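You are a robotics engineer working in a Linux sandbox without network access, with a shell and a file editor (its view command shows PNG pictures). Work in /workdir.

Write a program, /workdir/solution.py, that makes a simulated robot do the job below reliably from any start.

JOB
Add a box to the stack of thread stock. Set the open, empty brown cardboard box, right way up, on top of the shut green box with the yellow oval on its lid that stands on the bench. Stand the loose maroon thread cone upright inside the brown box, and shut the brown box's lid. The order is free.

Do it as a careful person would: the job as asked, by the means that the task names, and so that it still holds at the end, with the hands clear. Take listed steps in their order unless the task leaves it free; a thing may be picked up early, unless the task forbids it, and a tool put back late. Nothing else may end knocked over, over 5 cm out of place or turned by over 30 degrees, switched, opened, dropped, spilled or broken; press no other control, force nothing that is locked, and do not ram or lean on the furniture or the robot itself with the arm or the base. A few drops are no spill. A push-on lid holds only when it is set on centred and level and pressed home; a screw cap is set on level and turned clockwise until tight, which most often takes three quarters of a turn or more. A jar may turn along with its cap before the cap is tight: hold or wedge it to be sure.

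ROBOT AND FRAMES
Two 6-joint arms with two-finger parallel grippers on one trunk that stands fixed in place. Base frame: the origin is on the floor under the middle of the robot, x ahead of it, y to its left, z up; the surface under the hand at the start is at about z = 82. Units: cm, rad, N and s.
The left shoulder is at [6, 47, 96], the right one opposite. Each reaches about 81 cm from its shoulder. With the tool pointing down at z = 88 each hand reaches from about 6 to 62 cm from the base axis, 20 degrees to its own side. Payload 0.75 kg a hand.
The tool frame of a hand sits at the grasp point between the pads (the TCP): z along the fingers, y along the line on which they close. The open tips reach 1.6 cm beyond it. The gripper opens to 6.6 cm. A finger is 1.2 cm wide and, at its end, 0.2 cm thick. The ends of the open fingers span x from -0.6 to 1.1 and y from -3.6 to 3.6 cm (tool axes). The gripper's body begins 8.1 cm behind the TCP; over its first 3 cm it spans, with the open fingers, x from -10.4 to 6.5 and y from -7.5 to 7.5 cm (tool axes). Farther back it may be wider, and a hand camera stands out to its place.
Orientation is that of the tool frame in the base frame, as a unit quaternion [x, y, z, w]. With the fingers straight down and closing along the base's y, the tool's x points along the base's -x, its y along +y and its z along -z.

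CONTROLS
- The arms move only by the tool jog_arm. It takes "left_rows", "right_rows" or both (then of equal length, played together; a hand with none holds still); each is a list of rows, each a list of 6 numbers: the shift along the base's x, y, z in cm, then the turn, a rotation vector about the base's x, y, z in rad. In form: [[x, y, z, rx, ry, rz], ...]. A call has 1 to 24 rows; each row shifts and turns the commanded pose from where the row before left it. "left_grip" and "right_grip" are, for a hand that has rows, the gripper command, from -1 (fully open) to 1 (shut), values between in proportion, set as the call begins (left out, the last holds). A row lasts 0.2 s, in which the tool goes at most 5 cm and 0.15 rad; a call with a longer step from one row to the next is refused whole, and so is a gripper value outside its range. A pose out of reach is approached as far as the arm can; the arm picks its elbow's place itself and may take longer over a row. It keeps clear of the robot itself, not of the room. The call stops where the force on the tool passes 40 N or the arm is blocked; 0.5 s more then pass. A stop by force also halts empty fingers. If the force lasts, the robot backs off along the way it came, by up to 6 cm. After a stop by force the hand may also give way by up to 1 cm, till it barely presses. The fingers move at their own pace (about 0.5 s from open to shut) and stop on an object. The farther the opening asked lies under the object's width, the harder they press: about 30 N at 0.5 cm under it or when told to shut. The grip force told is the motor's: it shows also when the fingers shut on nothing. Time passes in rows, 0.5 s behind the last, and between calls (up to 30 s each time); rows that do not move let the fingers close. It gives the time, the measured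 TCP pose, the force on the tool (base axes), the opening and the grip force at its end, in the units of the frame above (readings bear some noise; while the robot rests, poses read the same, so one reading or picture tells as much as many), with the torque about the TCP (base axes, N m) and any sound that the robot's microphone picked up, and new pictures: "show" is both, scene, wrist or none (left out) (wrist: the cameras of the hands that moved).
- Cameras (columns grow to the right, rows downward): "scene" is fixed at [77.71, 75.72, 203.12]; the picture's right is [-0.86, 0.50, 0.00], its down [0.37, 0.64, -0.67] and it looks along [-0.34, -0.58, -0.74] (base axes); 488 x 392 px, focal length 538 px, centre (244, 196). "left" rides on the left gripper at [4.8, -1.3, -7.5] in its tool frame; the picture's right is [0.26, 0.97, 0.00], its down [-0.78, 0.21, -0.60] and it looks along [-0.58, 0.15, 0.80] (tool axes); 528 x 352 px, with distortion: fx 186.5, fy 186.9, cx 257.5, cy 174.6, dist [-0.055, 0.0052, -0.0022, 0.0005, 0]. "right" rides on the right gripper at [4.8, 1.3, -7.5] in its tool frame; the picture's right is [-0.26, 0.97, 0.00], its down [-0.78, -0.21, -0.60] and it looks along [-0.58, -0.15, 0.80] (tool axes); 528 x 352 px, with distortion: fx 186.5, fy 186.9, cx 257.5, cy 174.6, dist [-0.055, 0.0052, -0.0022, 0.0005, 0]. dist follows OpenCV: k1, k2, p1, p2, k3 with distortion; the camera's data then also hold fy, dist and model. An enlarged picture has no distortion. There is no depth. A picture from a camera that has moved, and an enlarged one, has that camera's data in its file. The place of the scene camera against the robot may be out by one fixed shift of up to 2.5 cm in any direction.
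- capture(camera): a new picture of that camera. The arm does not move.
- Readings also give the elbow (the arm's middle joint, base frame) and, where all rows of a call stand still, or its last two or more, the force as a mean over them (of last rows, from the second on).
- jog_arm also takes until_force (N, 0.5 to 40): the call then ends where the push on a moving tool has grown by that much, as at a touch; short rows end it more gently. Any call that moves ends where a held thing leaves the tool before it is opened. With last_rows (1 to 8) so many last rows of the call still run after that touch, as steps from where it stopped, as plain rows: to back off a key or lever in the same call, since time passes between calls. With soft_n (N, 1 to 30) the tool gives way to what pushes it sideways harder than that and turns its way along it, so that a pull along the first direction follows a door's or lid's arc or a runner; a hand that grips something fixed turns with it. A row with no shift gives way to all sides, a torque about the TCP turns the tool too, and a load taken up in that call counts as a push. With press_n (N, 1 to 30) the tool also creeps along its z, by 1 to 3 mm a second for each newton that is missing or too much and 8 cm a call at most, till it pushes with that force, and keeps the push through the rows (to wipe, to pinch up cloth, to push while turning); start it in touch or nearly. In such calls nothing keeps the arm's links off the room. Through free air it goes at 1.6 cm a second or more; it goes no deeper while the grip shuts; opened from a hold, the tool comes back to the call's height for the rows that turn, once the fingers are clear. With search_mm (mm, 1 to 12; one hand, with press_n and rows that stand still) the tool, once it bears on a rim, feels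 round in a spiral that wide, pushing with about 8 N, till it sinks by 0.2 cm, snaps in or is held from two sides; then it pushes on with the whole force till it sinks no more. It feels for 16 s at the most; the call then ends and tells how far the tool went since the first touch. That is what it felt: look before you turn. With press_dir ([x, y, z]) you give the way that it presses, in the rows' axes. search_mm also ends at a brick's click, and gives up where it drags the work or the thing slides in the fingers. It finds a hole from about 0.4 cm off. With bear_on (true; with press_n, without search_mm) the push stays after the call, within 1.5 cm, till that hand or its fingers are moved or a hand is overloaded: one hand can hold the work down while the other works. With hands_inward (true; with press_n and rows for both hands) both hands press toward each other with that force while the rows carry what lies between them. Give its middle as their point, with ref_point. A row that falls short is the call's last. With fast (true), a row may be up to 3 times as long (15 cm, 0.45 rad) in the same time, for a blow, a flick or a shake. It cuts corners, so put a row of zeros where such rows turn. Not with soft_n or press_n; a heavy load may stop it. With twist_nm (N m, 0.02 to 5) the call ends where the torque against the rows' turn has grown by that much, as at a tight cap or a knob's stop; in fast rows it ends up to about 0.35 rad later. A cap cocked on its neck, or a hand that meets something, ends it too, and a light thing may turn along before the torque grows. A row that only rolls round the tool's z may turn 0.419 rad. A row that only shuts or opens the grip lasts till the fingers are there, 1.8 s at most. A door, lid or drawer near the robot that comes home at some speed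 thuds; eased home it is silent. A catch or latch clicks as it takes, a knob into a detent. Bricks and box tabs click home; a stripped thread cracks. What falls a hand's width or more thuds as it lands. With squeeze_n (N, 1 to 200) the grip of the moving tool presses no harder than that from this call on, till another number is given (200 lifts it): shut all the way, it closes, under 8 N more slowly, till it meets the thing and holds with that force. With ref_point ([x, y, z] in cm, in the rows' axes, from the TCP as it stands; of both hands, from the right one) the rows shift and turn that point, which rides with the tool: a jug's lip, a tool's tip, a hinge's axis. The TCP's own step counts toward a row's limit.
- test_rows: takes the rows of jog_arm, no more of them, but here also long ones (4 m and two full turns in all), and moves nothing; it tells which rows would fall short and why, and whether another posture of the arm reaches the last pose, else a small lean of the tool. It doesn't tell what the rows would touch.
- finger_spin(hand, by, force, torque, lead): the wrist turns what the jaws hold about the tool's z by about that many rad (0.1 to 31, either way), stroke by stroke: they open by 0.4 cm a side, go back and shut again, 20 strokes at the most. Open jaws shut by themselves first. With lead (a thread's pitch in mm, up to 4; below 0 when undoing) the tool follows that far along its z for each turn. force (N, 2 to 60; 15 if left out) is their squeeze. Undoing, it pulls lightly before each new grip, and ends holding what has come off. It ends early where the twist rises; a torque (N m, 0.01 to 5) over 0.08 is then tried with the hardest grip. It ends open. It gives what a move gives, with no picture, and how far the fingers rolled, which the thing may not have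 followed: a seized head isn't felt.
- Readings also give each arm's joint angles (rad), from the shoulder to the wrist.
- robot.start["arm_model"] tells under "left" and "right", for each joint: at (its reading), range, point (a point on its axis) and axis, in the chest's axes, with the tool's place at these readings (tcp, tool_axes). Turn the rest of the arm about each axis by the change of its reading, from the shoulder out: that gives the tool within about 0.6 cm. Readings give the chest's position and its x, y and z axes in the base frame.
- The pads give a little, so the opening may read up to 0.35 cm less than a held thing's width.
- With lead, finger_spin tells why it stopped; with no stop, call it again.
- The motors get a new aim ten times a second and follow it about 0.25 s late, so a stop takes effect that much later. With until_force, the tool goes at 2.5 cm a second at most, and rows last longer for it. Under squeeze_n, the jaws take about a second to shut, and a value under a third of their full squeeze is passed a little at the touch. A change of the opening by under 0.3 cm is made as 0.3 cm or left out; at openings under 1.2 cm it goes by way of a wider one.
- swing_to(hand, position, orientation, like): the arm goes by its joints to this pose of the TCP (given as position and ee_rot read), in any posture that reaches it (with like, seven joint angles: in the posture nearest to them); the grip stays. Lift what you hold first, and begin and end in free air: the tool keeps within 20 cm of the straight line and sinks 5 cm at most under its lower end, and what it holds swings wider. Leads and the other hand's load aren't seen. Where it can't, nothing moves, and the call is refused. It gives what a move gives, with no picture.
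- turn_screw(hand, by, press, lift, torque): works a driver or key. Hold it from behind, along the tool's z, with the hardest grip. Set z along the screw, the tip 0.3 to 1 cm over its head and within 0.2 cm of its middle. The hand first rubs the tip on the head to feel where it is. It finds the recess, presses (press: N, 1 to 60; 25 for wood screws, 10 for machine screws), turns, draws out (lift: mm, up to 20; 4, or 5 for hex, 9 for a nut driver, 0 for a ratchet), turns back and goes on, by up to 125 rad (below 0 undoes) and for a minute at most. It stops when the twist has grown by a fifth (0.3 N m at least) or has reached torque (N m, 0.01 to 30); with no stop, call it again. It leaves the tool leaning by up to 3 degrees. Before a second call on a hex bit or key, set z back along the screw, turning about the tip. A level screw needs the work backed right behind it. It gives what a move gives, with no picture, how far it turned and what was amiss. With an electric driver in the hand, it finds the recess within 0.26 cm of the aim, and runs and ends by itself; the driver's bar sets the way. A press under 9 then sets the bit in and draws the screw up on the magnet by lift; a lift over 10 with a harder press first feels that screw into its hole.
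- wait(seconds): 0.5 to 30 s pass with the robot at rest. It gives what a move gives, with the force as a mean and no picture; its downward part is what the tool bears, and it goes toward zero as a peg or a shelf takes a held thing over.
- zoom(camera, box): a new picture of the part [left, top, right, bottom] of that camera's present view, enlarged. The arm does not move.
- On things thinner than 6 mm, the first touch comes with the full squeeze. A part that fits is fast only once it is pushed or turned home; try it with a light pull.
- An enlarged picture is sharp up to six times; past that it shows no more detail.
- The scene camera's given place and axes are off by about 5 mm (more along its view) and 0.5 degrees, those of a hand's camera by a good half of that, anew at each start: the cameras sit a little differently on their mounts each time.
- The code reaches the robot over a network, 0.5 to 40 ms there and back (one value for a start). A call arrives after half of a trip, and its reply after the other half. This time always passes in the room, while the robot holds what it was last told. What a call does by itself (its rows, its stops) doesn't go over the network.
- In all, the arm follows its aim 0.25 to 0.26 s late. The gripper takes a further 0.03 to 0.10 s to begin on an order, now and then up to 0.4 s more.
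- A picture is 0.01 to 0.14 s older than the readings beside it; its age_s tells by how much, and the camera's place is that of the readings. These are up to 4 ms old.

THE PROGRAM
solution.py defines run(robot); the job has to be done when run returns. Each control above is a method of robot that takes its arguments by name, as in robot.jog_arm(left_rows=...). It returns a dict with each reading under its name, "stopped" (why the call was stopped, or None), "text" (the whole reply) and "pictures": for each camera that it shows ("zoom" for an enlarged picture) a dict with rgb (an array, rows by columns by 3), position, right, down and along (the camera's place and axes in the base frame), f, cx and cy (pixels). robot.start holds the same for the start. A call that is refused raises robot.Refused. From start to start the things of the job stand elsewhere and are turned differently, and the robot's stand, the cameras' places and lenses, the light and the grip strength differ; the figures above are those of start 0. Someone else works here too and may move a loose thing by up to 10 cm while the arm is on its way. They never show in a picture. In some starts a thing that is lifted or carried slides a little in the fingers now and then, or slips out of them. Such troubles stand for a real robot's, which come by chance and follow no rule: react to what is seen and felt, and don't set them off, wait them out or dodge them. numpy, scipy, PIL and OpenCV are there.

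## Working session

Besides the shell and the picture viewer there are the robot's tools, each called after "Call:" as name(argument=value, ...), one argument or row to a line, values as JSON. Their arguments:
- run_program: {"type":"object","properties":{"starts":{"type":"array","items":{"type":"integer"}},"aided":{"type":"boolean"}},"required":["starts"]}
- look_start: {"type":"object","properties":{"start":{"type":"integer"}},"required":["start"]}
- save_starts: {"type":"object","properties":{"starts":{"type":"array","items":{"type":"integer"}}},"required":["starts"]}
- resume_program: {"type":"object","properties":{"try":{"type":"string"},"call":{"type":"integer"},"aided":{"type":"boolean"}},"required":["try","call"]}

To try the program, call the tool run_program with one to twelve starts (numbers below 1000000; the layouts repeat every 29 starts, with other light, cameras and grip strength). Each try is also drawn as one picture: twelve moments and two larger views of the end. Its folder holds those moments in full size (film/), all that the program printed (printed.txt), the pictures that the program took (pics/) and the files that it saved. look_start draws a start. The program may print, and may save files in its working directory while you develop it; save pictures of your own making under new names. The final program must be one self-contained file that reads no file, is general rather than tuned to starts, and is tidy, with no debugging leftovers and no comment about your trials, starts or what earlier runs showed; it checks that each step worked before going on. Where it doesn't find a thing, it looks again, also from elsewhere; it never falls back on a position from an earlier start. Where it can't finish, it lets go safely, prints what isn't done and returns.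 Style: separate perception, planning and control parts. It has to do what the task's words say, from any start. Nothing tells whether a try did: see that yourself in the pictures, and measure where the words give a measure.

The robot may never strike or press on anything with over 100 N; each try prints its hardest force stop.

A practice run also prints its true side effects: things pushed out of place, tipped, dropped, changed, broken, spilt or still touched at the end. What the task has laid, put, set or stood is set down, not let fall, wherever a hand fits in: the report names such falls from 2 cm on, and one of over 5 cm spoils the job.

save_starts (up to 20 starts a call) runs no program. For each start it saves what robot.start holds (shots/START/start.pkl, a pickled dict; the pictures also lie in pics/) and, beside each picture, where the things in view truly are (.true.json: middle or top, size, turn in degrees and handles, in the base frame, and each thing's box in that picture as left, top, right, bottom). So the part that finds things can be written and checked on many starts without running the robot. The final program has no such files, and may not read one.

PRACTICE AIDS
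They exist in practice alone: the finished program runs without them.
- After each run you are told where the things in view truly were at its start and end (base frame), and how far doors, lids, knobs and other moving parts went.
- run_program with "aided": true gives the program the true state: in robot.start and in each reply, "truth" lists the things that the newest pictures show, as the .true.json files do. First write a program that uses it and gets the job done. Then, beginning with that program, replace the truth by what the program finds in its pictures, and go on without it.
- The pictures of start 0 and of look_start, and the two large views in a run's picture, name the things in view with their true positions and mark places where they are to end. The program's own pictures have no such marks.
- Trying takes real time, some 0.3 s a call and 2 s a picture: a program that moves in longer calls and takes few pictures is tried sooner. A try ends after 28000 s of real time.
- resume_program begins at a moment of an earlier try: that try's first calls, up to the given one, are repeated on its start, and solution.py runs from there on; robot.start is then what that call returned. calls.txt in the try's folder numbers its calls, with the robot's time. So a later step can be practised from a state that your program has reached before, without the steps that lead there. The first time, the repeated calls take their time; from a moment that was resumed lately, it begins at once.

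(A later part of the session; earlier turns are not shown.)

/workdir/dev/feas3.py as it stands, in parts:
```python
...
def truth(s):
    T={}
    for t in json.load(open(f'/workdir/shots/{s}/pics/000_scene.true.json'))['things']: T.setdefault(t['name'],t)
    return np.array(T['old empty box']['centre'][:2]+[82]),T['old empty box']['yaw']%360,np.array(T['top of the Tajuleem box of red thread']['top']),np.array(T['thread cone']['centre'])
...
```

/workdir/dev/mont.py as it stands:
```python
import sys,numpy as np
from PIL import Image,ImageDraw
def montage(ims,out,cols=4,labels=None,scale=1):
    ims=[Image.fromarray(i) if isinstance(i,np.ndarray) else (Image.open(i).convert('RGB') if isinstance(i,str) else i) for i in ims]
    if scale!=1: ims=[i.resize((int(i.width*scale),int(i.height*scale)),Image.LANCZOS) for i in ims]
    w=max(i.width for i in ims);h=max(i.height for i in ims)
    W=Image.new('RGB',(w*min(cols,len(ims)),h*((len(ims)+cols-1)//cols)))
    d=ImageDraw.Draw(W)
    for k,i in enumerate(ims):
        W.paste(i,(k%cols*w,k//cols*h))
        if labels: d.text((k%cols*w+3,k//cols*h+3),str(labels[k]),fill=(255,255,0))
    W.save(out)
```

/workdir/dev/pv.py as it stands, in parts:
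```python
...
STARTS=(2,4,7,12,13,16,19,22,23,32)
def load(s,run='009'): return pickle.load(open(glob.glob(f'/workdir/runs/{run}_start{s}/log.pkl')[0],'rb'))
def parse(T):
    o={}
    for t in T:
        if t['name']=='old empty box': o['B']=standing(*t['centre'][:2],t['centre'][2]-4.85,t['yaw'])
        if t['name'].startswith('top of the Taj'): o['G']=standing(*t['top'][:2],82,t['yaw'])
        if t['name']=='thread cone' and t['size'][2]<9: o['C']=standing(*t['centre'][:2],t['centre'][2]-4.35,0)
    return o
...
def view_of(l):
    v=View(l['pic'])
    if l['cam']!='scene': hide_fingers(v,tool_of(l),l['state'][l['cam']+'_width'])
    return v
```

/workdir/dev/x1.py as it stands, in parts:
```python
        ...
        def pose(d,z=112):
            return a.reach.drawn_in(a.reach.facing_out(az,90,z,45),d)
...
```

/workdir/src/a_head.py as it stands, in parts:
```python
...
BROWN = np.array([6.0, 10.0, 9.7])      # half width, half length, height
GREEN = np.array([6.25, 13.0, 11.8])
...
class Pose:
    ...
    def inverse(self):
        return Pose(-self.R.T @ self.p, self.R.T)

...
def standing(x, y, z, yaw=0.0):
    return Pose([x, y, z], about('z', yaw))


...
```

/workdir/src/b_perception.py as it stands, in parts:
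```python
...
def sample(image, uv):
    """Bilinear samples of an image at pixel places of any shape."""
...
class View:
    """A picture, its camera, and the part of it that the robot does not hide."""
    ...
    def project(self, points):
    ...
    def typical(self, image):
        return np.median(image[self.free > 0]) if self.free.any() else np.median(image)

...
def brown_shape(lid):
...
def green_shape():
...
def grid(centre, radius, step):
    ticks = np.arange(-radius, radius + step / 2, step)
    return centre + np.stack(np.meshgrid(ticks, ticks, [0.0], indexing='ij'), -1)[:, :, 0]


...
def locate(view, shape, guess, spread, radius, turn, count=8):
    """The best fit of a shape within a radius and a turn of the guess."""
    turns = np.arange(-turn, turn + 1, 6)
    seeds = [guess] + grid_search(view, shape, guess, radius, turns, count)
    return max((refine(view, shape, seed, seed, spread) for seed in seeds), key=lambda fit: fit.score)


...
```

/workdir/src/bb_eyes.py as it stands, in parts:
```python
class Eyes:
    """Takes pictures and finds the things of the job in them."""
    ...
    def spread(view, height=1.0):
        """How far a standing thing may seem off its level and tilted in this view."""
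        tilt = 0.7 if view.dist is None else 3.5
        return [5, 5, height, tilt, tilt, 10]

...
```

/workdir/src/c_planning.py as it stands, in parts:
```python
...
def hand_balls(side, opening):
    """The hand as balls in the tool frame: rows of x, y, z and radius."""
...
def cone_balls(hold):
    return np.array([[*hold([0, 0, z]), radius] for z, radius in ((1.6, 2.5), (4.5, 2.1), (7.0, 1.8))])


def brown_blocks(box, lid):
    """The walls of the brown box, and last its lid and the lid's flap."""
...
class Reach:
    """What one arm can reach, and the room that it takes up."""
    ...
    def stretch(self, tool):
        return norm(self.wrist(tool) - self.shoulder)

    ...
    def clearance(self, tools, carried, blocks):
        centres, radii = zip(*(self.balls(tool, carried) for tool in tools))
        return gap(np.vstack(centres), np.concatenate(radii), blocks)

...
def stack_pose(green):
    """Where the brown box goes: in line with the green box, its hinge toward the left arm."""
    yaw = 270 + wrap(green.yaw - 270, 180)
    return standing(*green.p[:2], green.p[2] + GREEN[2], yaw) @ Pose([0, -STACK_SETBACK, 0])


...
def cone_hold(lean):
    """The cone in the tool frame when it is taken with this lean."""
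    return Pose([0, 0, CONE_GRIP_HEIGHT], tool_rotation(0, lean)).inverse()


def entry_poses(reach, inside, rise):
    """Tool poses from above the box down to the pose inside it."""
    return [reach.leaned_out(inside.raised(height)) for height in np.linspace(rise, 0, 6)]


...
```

```bash
cd /workdir; cat > dev/t8.py <<'EOF'
from pv import *
from feas3 import truth
def skin(v,pose,size,pts):
    out=[]
    eye=pose.inverse()(v.origin)
    for ax,sg in ((0,1),(0,-1),(1,1),(1,-1)):
        if sg*eye[ax]<size[ax]+1: continue
        for u in pts:
            for z in (.15,.5,.85):
                p=np.zeros(3); p[ax]=sg*size[ax]; p[1-ax]=u*size[1-ax]; p[2]=z*size[2]; out.append(p)
    if not out: return np.zeros(0)
    uv=v.project(pose(np.array(out))); return sample(v.red,uv)[sample(v.free,uv)>.9]
R=[]
for s in range(40):
    st=pickle.load(open(f'/workdir/shots/{s}/start.pkl','rb')); B,y,G,c=truth(s); v=View(st['pictures']['scene'])
    b=skin(v,standing(*B,y),BROWN,(-.5,0,.5)); g=skin(v,standing(G[0],G[1],82,-90),GREEN,(-.8,.8))
    R.append((np.median(b),np.median(g),np.median(sample(v.red,v.project(grid(np.array([G[0]+10,G[1]-10,82.]),15,2))))))
R=np.array(R); print(np.sort(R[:,0])); print(np.sort(R[:,1])); print(np.sort(R[:,2]))
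W=[]
for s in STARTS:
    for l in load(s):
        o=parse(l['truth']); v=view_of(l)
        if l['cam']=='scene': continue
        for k,sz,sh,pts in (('B',BROWN,brown_shape(110),(-.5,0,.5)),('G',GREEN,green_shape(),(-.8,.8))):
            if k in o:
                f=locate(v,sh,o[k],Eyes.spread(v),3,6,2); x=skin(v,f.pose,sz,pts)
                if len(x)>3 and f.score>.5: W.append((k,np.median(x)))
for k in 'BG': print(k,np.sort([w[1] for w in W if w[0]==k]))
EOF
cd dev && python t8.py
```

```text
[-0.03  0.07  0.13  0.13  0.14  0.15  0.16  0.16  0.16  0.17  0.18  0.18  0.19  0.19  0.19  0.19  0.19  0.2   0.2   0.2   0.2   0.2   0.2   0.21  0.21  0.21  0.21  0.21  0.21  0.21  0.22  0.22  0.22
  0.22  0.22  0.23  0.23  0.24  0.24  0.31]
[-0.1  -0.08 -0.08 -0.05 -0.05 -0.03 -0.02 -0.02  0.01  0.01  0.01  0.01  0.02  0.02  0.02  0.02  0.03  0.03  0.03  0.03  0.03  0.03  0.05  0.05  0.05  0.06  0.06  0.09  0.09  0.09  0.11  0.11  0.12
  0.12  0.13  0.14  0.14  0.16  0.17  0.23]
[-0.01  0.06  0.08  0.08  0.09  0.11  0.11  0.11  0.12  0.13  0.13  0.14  0.14  0.15  0.15  0.15  0.15  0.15  0.16  0.16  0.16  0.17  0.17  0.17  0.17  0.17  0.17  0.18  0.18  0.18  0.18  0.18  0.18
  0.19  0.2   0.21  0.21  0.22  0.22  0.25]
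B [0.05 0.07 0.11 0.13 0.14 0.14 0.16 0.16 0.16 0.16 0.16 0.16 0.17 0.17 0.18 0.18 0.18 0.18 0.19 0.19 0.2  0.2  0.21 0.22 0.22 0.22 0.22 0.22 0.22 0.23 0.23 0.23 0.23 0.23 0.23 0.25 0.26 0.26 0.26
 0.26]
G [-0.19 -0.15 -0.11 -0.1  -0.09 -0.08 -0.08 -0.08 -0.07 -0.07 -0.07 -0.07 -0.07 -0.06 -0.06 -0.06 -0.06 -0.05 -0.05 -0.04 -0.04 -0.04 -0.03 -0.03 -0.03 -0.02 -0.02 -0.02 -0.02 -0.02 -0.02 -0.02 -0.02
 -0.01 -0.01 -0.01 -0.01 -0.    0.    0.01  0.01  0.01  0.02  0.02  0.02  0.02  0.02  0.02  0.03  0.03  0.04  0.04  0.05  0.06  0.07  0.09  0.1   0.14  0.16  0.17]
```

```bash
cd /workdir; cat > dev/t8.py <<'EOF'
from pv import *
from feas3 import truth
def skin(v,pose,size):
    pts=np.array(list(itertools.product(*[np.linspace(-.8,.8,7)]*2,np.linspace(.1,.9,5))))*size
    uv=v.project(pose(pts)); m=sample(v.free,uv)>.9
    if m.sum()<60: return None
    return np.percentile(sample(v.red,uv)[m],25)-v.typical(v.red),np.percentile(sample(v.light,uv)[m],25)-v.typical(v.light)
W=[]
for s in STARTS:
    for l in load(s):
        o=parse(l['truth']); v=view_of(l)
        for k,sz,sh in (('B',BROWN,brown_shape(110)),('G',GREEN,green_shape())):
            if k in o:
                f=locate(v,sh,o[k],Eyes.spread(v,2),3,6,2); x=skin(v,f.pose,sz)
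                if x and f.score>.5: W.append((k,l['cam']=='scene',*x))
for sc in (True,False):
  for k in 'BG':
    A=np.array([w[2:] for w in W if w[0]==k and w[1]==sc]); print(sc,k,len(A),'red',np.percentile(A[:,0],[0,5,50,95,100]),'light',np.percentile(A[:,1],[0,5,50,95,100]))
EOF
cd dev && python t8.py
```

```text
True B 19 red [-0.06 -0.06 -0.01  0.12  0.12] light [-0.91 -0.86 -0.45 -0.14 -0.  ]
True G 22 red [-0.27 -0.27 -0.23 -0.03 -0.03] light [-0.57 -0.51 -0.21 -0.1  -0.06]
False B 40 red [-0.05 -0.05 -0.03  0.04  0.07] light [-0.91 -0.81 -0.5   0.21  0.28]
False G 86 red [-0.26 -0.25 -0.16 -0.08 -0.04] light [-0.73 -0.67 -0.34 -0.13 -0.07]
```

```bash
cd /workdir; cat > dev/t9.py <<'EOF'
from pv import *
st=pickle.load(open('/workdir/shots/0/start.pkl','rb')); Rl=Reach('left',st)
balls=hand_balls('left',4.4)
for G in[(40,0),(45,0),(45,5),(50,0),(50,5),(50,10),(51,-1)]:
    box=stack_pose(standing(*G,82,-90)); blocks=brown_blocks(box,110); print(G)
    for L in range(5,56,5):
        hold=cone_hold(L); O=[]
        for x,y,turn in itertools.product(np.arange(-1,3.1,.5),np.arange(-7,4,1),range(-30,131,10)):
            cone=box@standing(x,y,.4,turn); tool=cone@hold.inverse()
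            if Rl.stretch(tool)>57.3: continue
            O.append((Rl.clearance([tool],np.vstack([balls,cone_balls(hold)]),blocks),x,y,turn,tool))
        O.sort(key=lambda o:-o[0])
        if not O: continue
        c,o=max(((Rl.clearance(entry_poses(Rl,o[4],11.5),np.vstack([balls,cone_balls(hold)]),blocks),o) for o in O[:40]),key=lambda a:a[0])
        print('   L%d %.2f (%.1f,%d,%d) r%.1f'%(L,c,*o[1:4],Rl.stretch(o[4])),end='')
    print()
EOF
cd dev && python t9.py
```

```text
(40, 0)
   L5 -0.04 (0.0,-7,40) r57.2   L10 0.67 (0.5,-4,30) r57.2   L15 0.79 (1.5,-4,20) r56.4   L20 0.86 (1.5,-2,30) r55.5   L25 0.61 (2.0,-2,30) r54.2   L30 0.41 (-1.0,-6,110) r56.7   L35 0.31 (1.0,-6,90) r54.5   L40 0.24 (1.0,-6,90) r53.8   L45 0.21 (-1.0,-5,100) r53.7   L50 0.30 (-1.0,-5,100) r53.2   L55 0.24 (-0.5,-5,100) r53.2
(45, 0)
   L10 -0.67 (-1.0,-7,30) r57.0   L15 0.09 (1.5,-7,40) r57.3   L20 0.44 (1.5,-4,30) r57.0   L25 0.36 (2.0,-2,30) r56.7   L30 0.39 (1.0,-6,90) r56.9   L35 0.31 (1.0,-6,90) r56.1   L40 0.24 (1.0,-6,90) r55.2   L45 0.21 (-1.0,-5,100) r55.1   L50 0.30 (-1.0,-5,100) r54.5   L55 0.24 (-0.5,-5,100) r54.4
(45, 5)
   L5 0.41 (-0.5,-4,30) r57.0   L10 1.34 (1.0,-3,30) r57.0   L15 1.00 (1.5,-3,30) r55.6   L20 0.86 (1.5,-2,30) r54.5   L25 0.61 (2.0,-2,30) r53.1   L30 0.64 (-1.0,-2,110) r55.9   L35 0.41 (0.0,-4,120) r57.1   L40 0.30 (0.0,-4,120) r56.9   L45 0.21 (-1.0,-5,100) r50.8   L50 0.30 (-1.0,-5,100) r50.1   L55 0.24 (-0.5,-5,100) r49.9
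(50, 0)
   L20 -0.50 (0.0,-7,20) r57.2   L25 0.08 (2.0,-6,30) r57.2   L30 0.09 (2.5,-6,30) r55.9   L35 0.15 (0.5,-7,90) r57.1   L40 0.24 (0.5,-6,90) r56.6   L45 0.21 (-1.0,-5,100) r56.9   L50 0.30 (-1.0,-5,100) r56.2   L55 0.24 (-0.5,-5,100) r56.0
(50, 5)
   L10 0.03 (0.5,-7,40) r57.1   L15 0.22 (0.5,-4,30) r57.3   L20 0.56 (1.5,-3,30) r56.9   L25 0.60 (2.0,-2,30) r56.1   L30 0.41 (-1.0,-6,110) r56.3   L35 0.31 (1.0,-6,90) r53.9   L40 0.24 (1.0,-6,90) r52.9   L45 0.21 (-1.0,-5,100) r52.8   L50 0.30 (-1.0,-5,100) r52.0   L55 0.24 (-0.5,-5,100) r51.7
(50, 10)
   L5 0.82 (0.0,-4,30) r57.0   L10 1.37 (1.0,-3,30) r56.7   L15 1.08 (1.5,-2,40) r55.9   L20 0.90 (2.0,-2,40) r54.5   L25 0.71 (-1.0,-2,110) r55.4   L30 0.65 (-1.0,0,110) r55.7   L35 0.40 (0.0,-4,120) r55.4   L40 0.30 (0.0,-4,120) r54.9   L45 0.24 (-0.5,-5,130) r55.9   L50 0.30 (-1.0,-5,100) r47.9   L55 0.24 (-0.5,-5,100) r47.4
(51, -1)
   L25 -0.70 (1.0,-7,30) r57.2   L30 -0.02 (2.5,-7,40) r56.6   L35 0.15 (-1.0,-7,90) r57.1   L40 0.18 (-0.5,-6,90) r57.0   L45 0.21 (0.5,-6,90) r56.9   L50 0.15 (0.5,-6,90) r56.0   L55 0.23 (-1.0,-5,100) r56.8
```

```bash
cd /workdir; sed -i 's/range(5,56,5)/range(-10,-61,-5)/; s/range(-30,131,10)/range(150,321,10)/; s/if Rl.stretch(tool)>57.3: continue/if Rl.strain(tool)>1.06: continue/' dev/t9.py; cd dev; python t9.py; python -c "
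import pickle;s=pickle.load(open('/workdir/shots/0/start.pkl','rb'));print(s['arm_model']['left']['range'])"
```

```text
(40, 0)
   L-10 0.23 (0.5,-5,230) r57.0   L-15 0.58 (1.5,-4,230) r56.6   L-20 0.68 (1.5,-4,230) r55.0   L-25 0.55 (0.5,-6,270) r55.7   L-30 0.37 (0.5,-5,270) r55.2   L-35 0.43 (-0.5,-4,280) r55.6   L-40 0.43 (-1.0,-5,290) r56.4   L-45 0.36 (0.5,-5,270) r52.8   L-50 0.35 (-0.5,-6,270) r51.0   L-55 0.42 (-0.5,-6,270) r50.3   L-60 0.46 (-0.5,-6,270) r49.7
(45, 0)
   L-10 -1.10 (-1.0,-7,230) r57.2   L-15 0.14 (1.0,-7,230) r57.1   L-20 0.22 (1.5,-6,230) r56.3   L-25 0.28 (2.0,-3,230) r56.5   L-30 0.33 (1.5,-6,260) r56.0   L-35 0.36 (0.5,-5,270) r56.0   L-40 0.42 (0.5,-5,270) r55.1   L-45 0.36 (0.5,-5,270) r54.2   L-50 0.35 (-0.5,-6,270) r52.2   L-55 0.42 (-0.5,-6,270) r51.5   L-60 0.46 (-0.5,-6,270) r50.7
(45, 5)
   L-10 0.77 (1.0,-5,240) r56.1   L-15 0.74 (1.0,-5,260) r55.5   L-20 0.87 (0.0,-5,290) r56.4   L-25 0.82 (-0.5,-4,290) r55.9   L-30 0.85 (-1.0,-3,300) r57.0   L-35 0.88 (-1.0,-2,290) r55.3   L-40 0.44 (-1.0,-2,290) r54.7   L-45 0.36 (0.5,-5,270) r49.9   L-50 0.35 (-0.5,-6,270) r47.8   L-55 0.42 (-0.5,-6,270) r47.0   L-60 0.46 (-0.5,-6,270) r46.2
(50, 0)
   L-20 -1.00 (0.0,-7,230) r57.1   L-25 0.10 (2.0,-7,230) r56.9   L-30 0.11 (1.0,-7,260) r57.2   L-35 0.21 (1.5,-6,260) r56.8   L-40 0.14 (-1.0,-6,280) r57.3   L-45 0.36 (0.5,-5,270) r56.1   L-50 0.35 (-0.5,-6,270) r53.9   L-55 0.42 (-0.5,-6,270) r53.1   L-60 0.46 (-0.5,-6,270) r52.3
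(50, 5)
   L-10 -0.46 (0.0,-7,240) r57.0   L-15 0.14 (1.0,-6,250) r57.1   L-20 0.54 (1.0,-6,270) r57.1   L-25 0.55 (0.5,-6,270) r55.6   L-30 0.50 (0.0,-4,280) r56.6   L-35 0.43 (-0.5,-4,280) r55.3   L-40 0.44 (-1.0,-2,290) r57.0   L-45 0.36 (0.5,-5,270) r51.9   L-50 0.35 (-0.5,-6,270) r49.7   L-55 0.42 (-0.5,-6,270) r48.7   L-60 0.46 (-0.5,-6,270) r47.9
(50, 10)
   L-10 0.81 (0.5,-6,270) r55.4   L-15 1.01 (0.0,-4,300) r57.2   L-20 1.00 (-0.5,-3,300) r57.0   L-25 1.04 (-1.0,-3,300) r56.1   L-30 0.84 (-1.0,0,300) r57.3   L-35 0.88 (-1.0,1,290) r55.5   L-40 0.44 (-1.0,2,290) r55.3   L-45 0.36 (0.5,-5,270) r47.9   L-50 0.35 (-0.5,-6,270) r45.6   L-55 0.42 (-0.5,-6,270) r44.6   L-60 0.46 (-0.5,-6,270) r43.6
(51, -1)
   L-25 -1.05 (0.5,-7,200) r57.2   L-30 -0.09 (2.0,-7,230) r56.5   L-35 0.00 (1.0,-7,260) r57.2   L-40 0.11 (1.5,-6,260) r56.9   L-45 0.24 (-0.5,-6,270) r56.1   L-50 0.35 (-0.5,-6,270) r55.2   L-55 0.42 (-0.5,-6,270) r54.3   L-60 0.46 (-0.5,-6,270) r53.5
[[-3.05433, 3.05433], [-1.81514, 1.22173], [0.0, 0.0], [0.03491, 3.10669], [-3.05433, 3.05433], [-1.8326, 2.19911], [-3.05433, 3.05433]]
```

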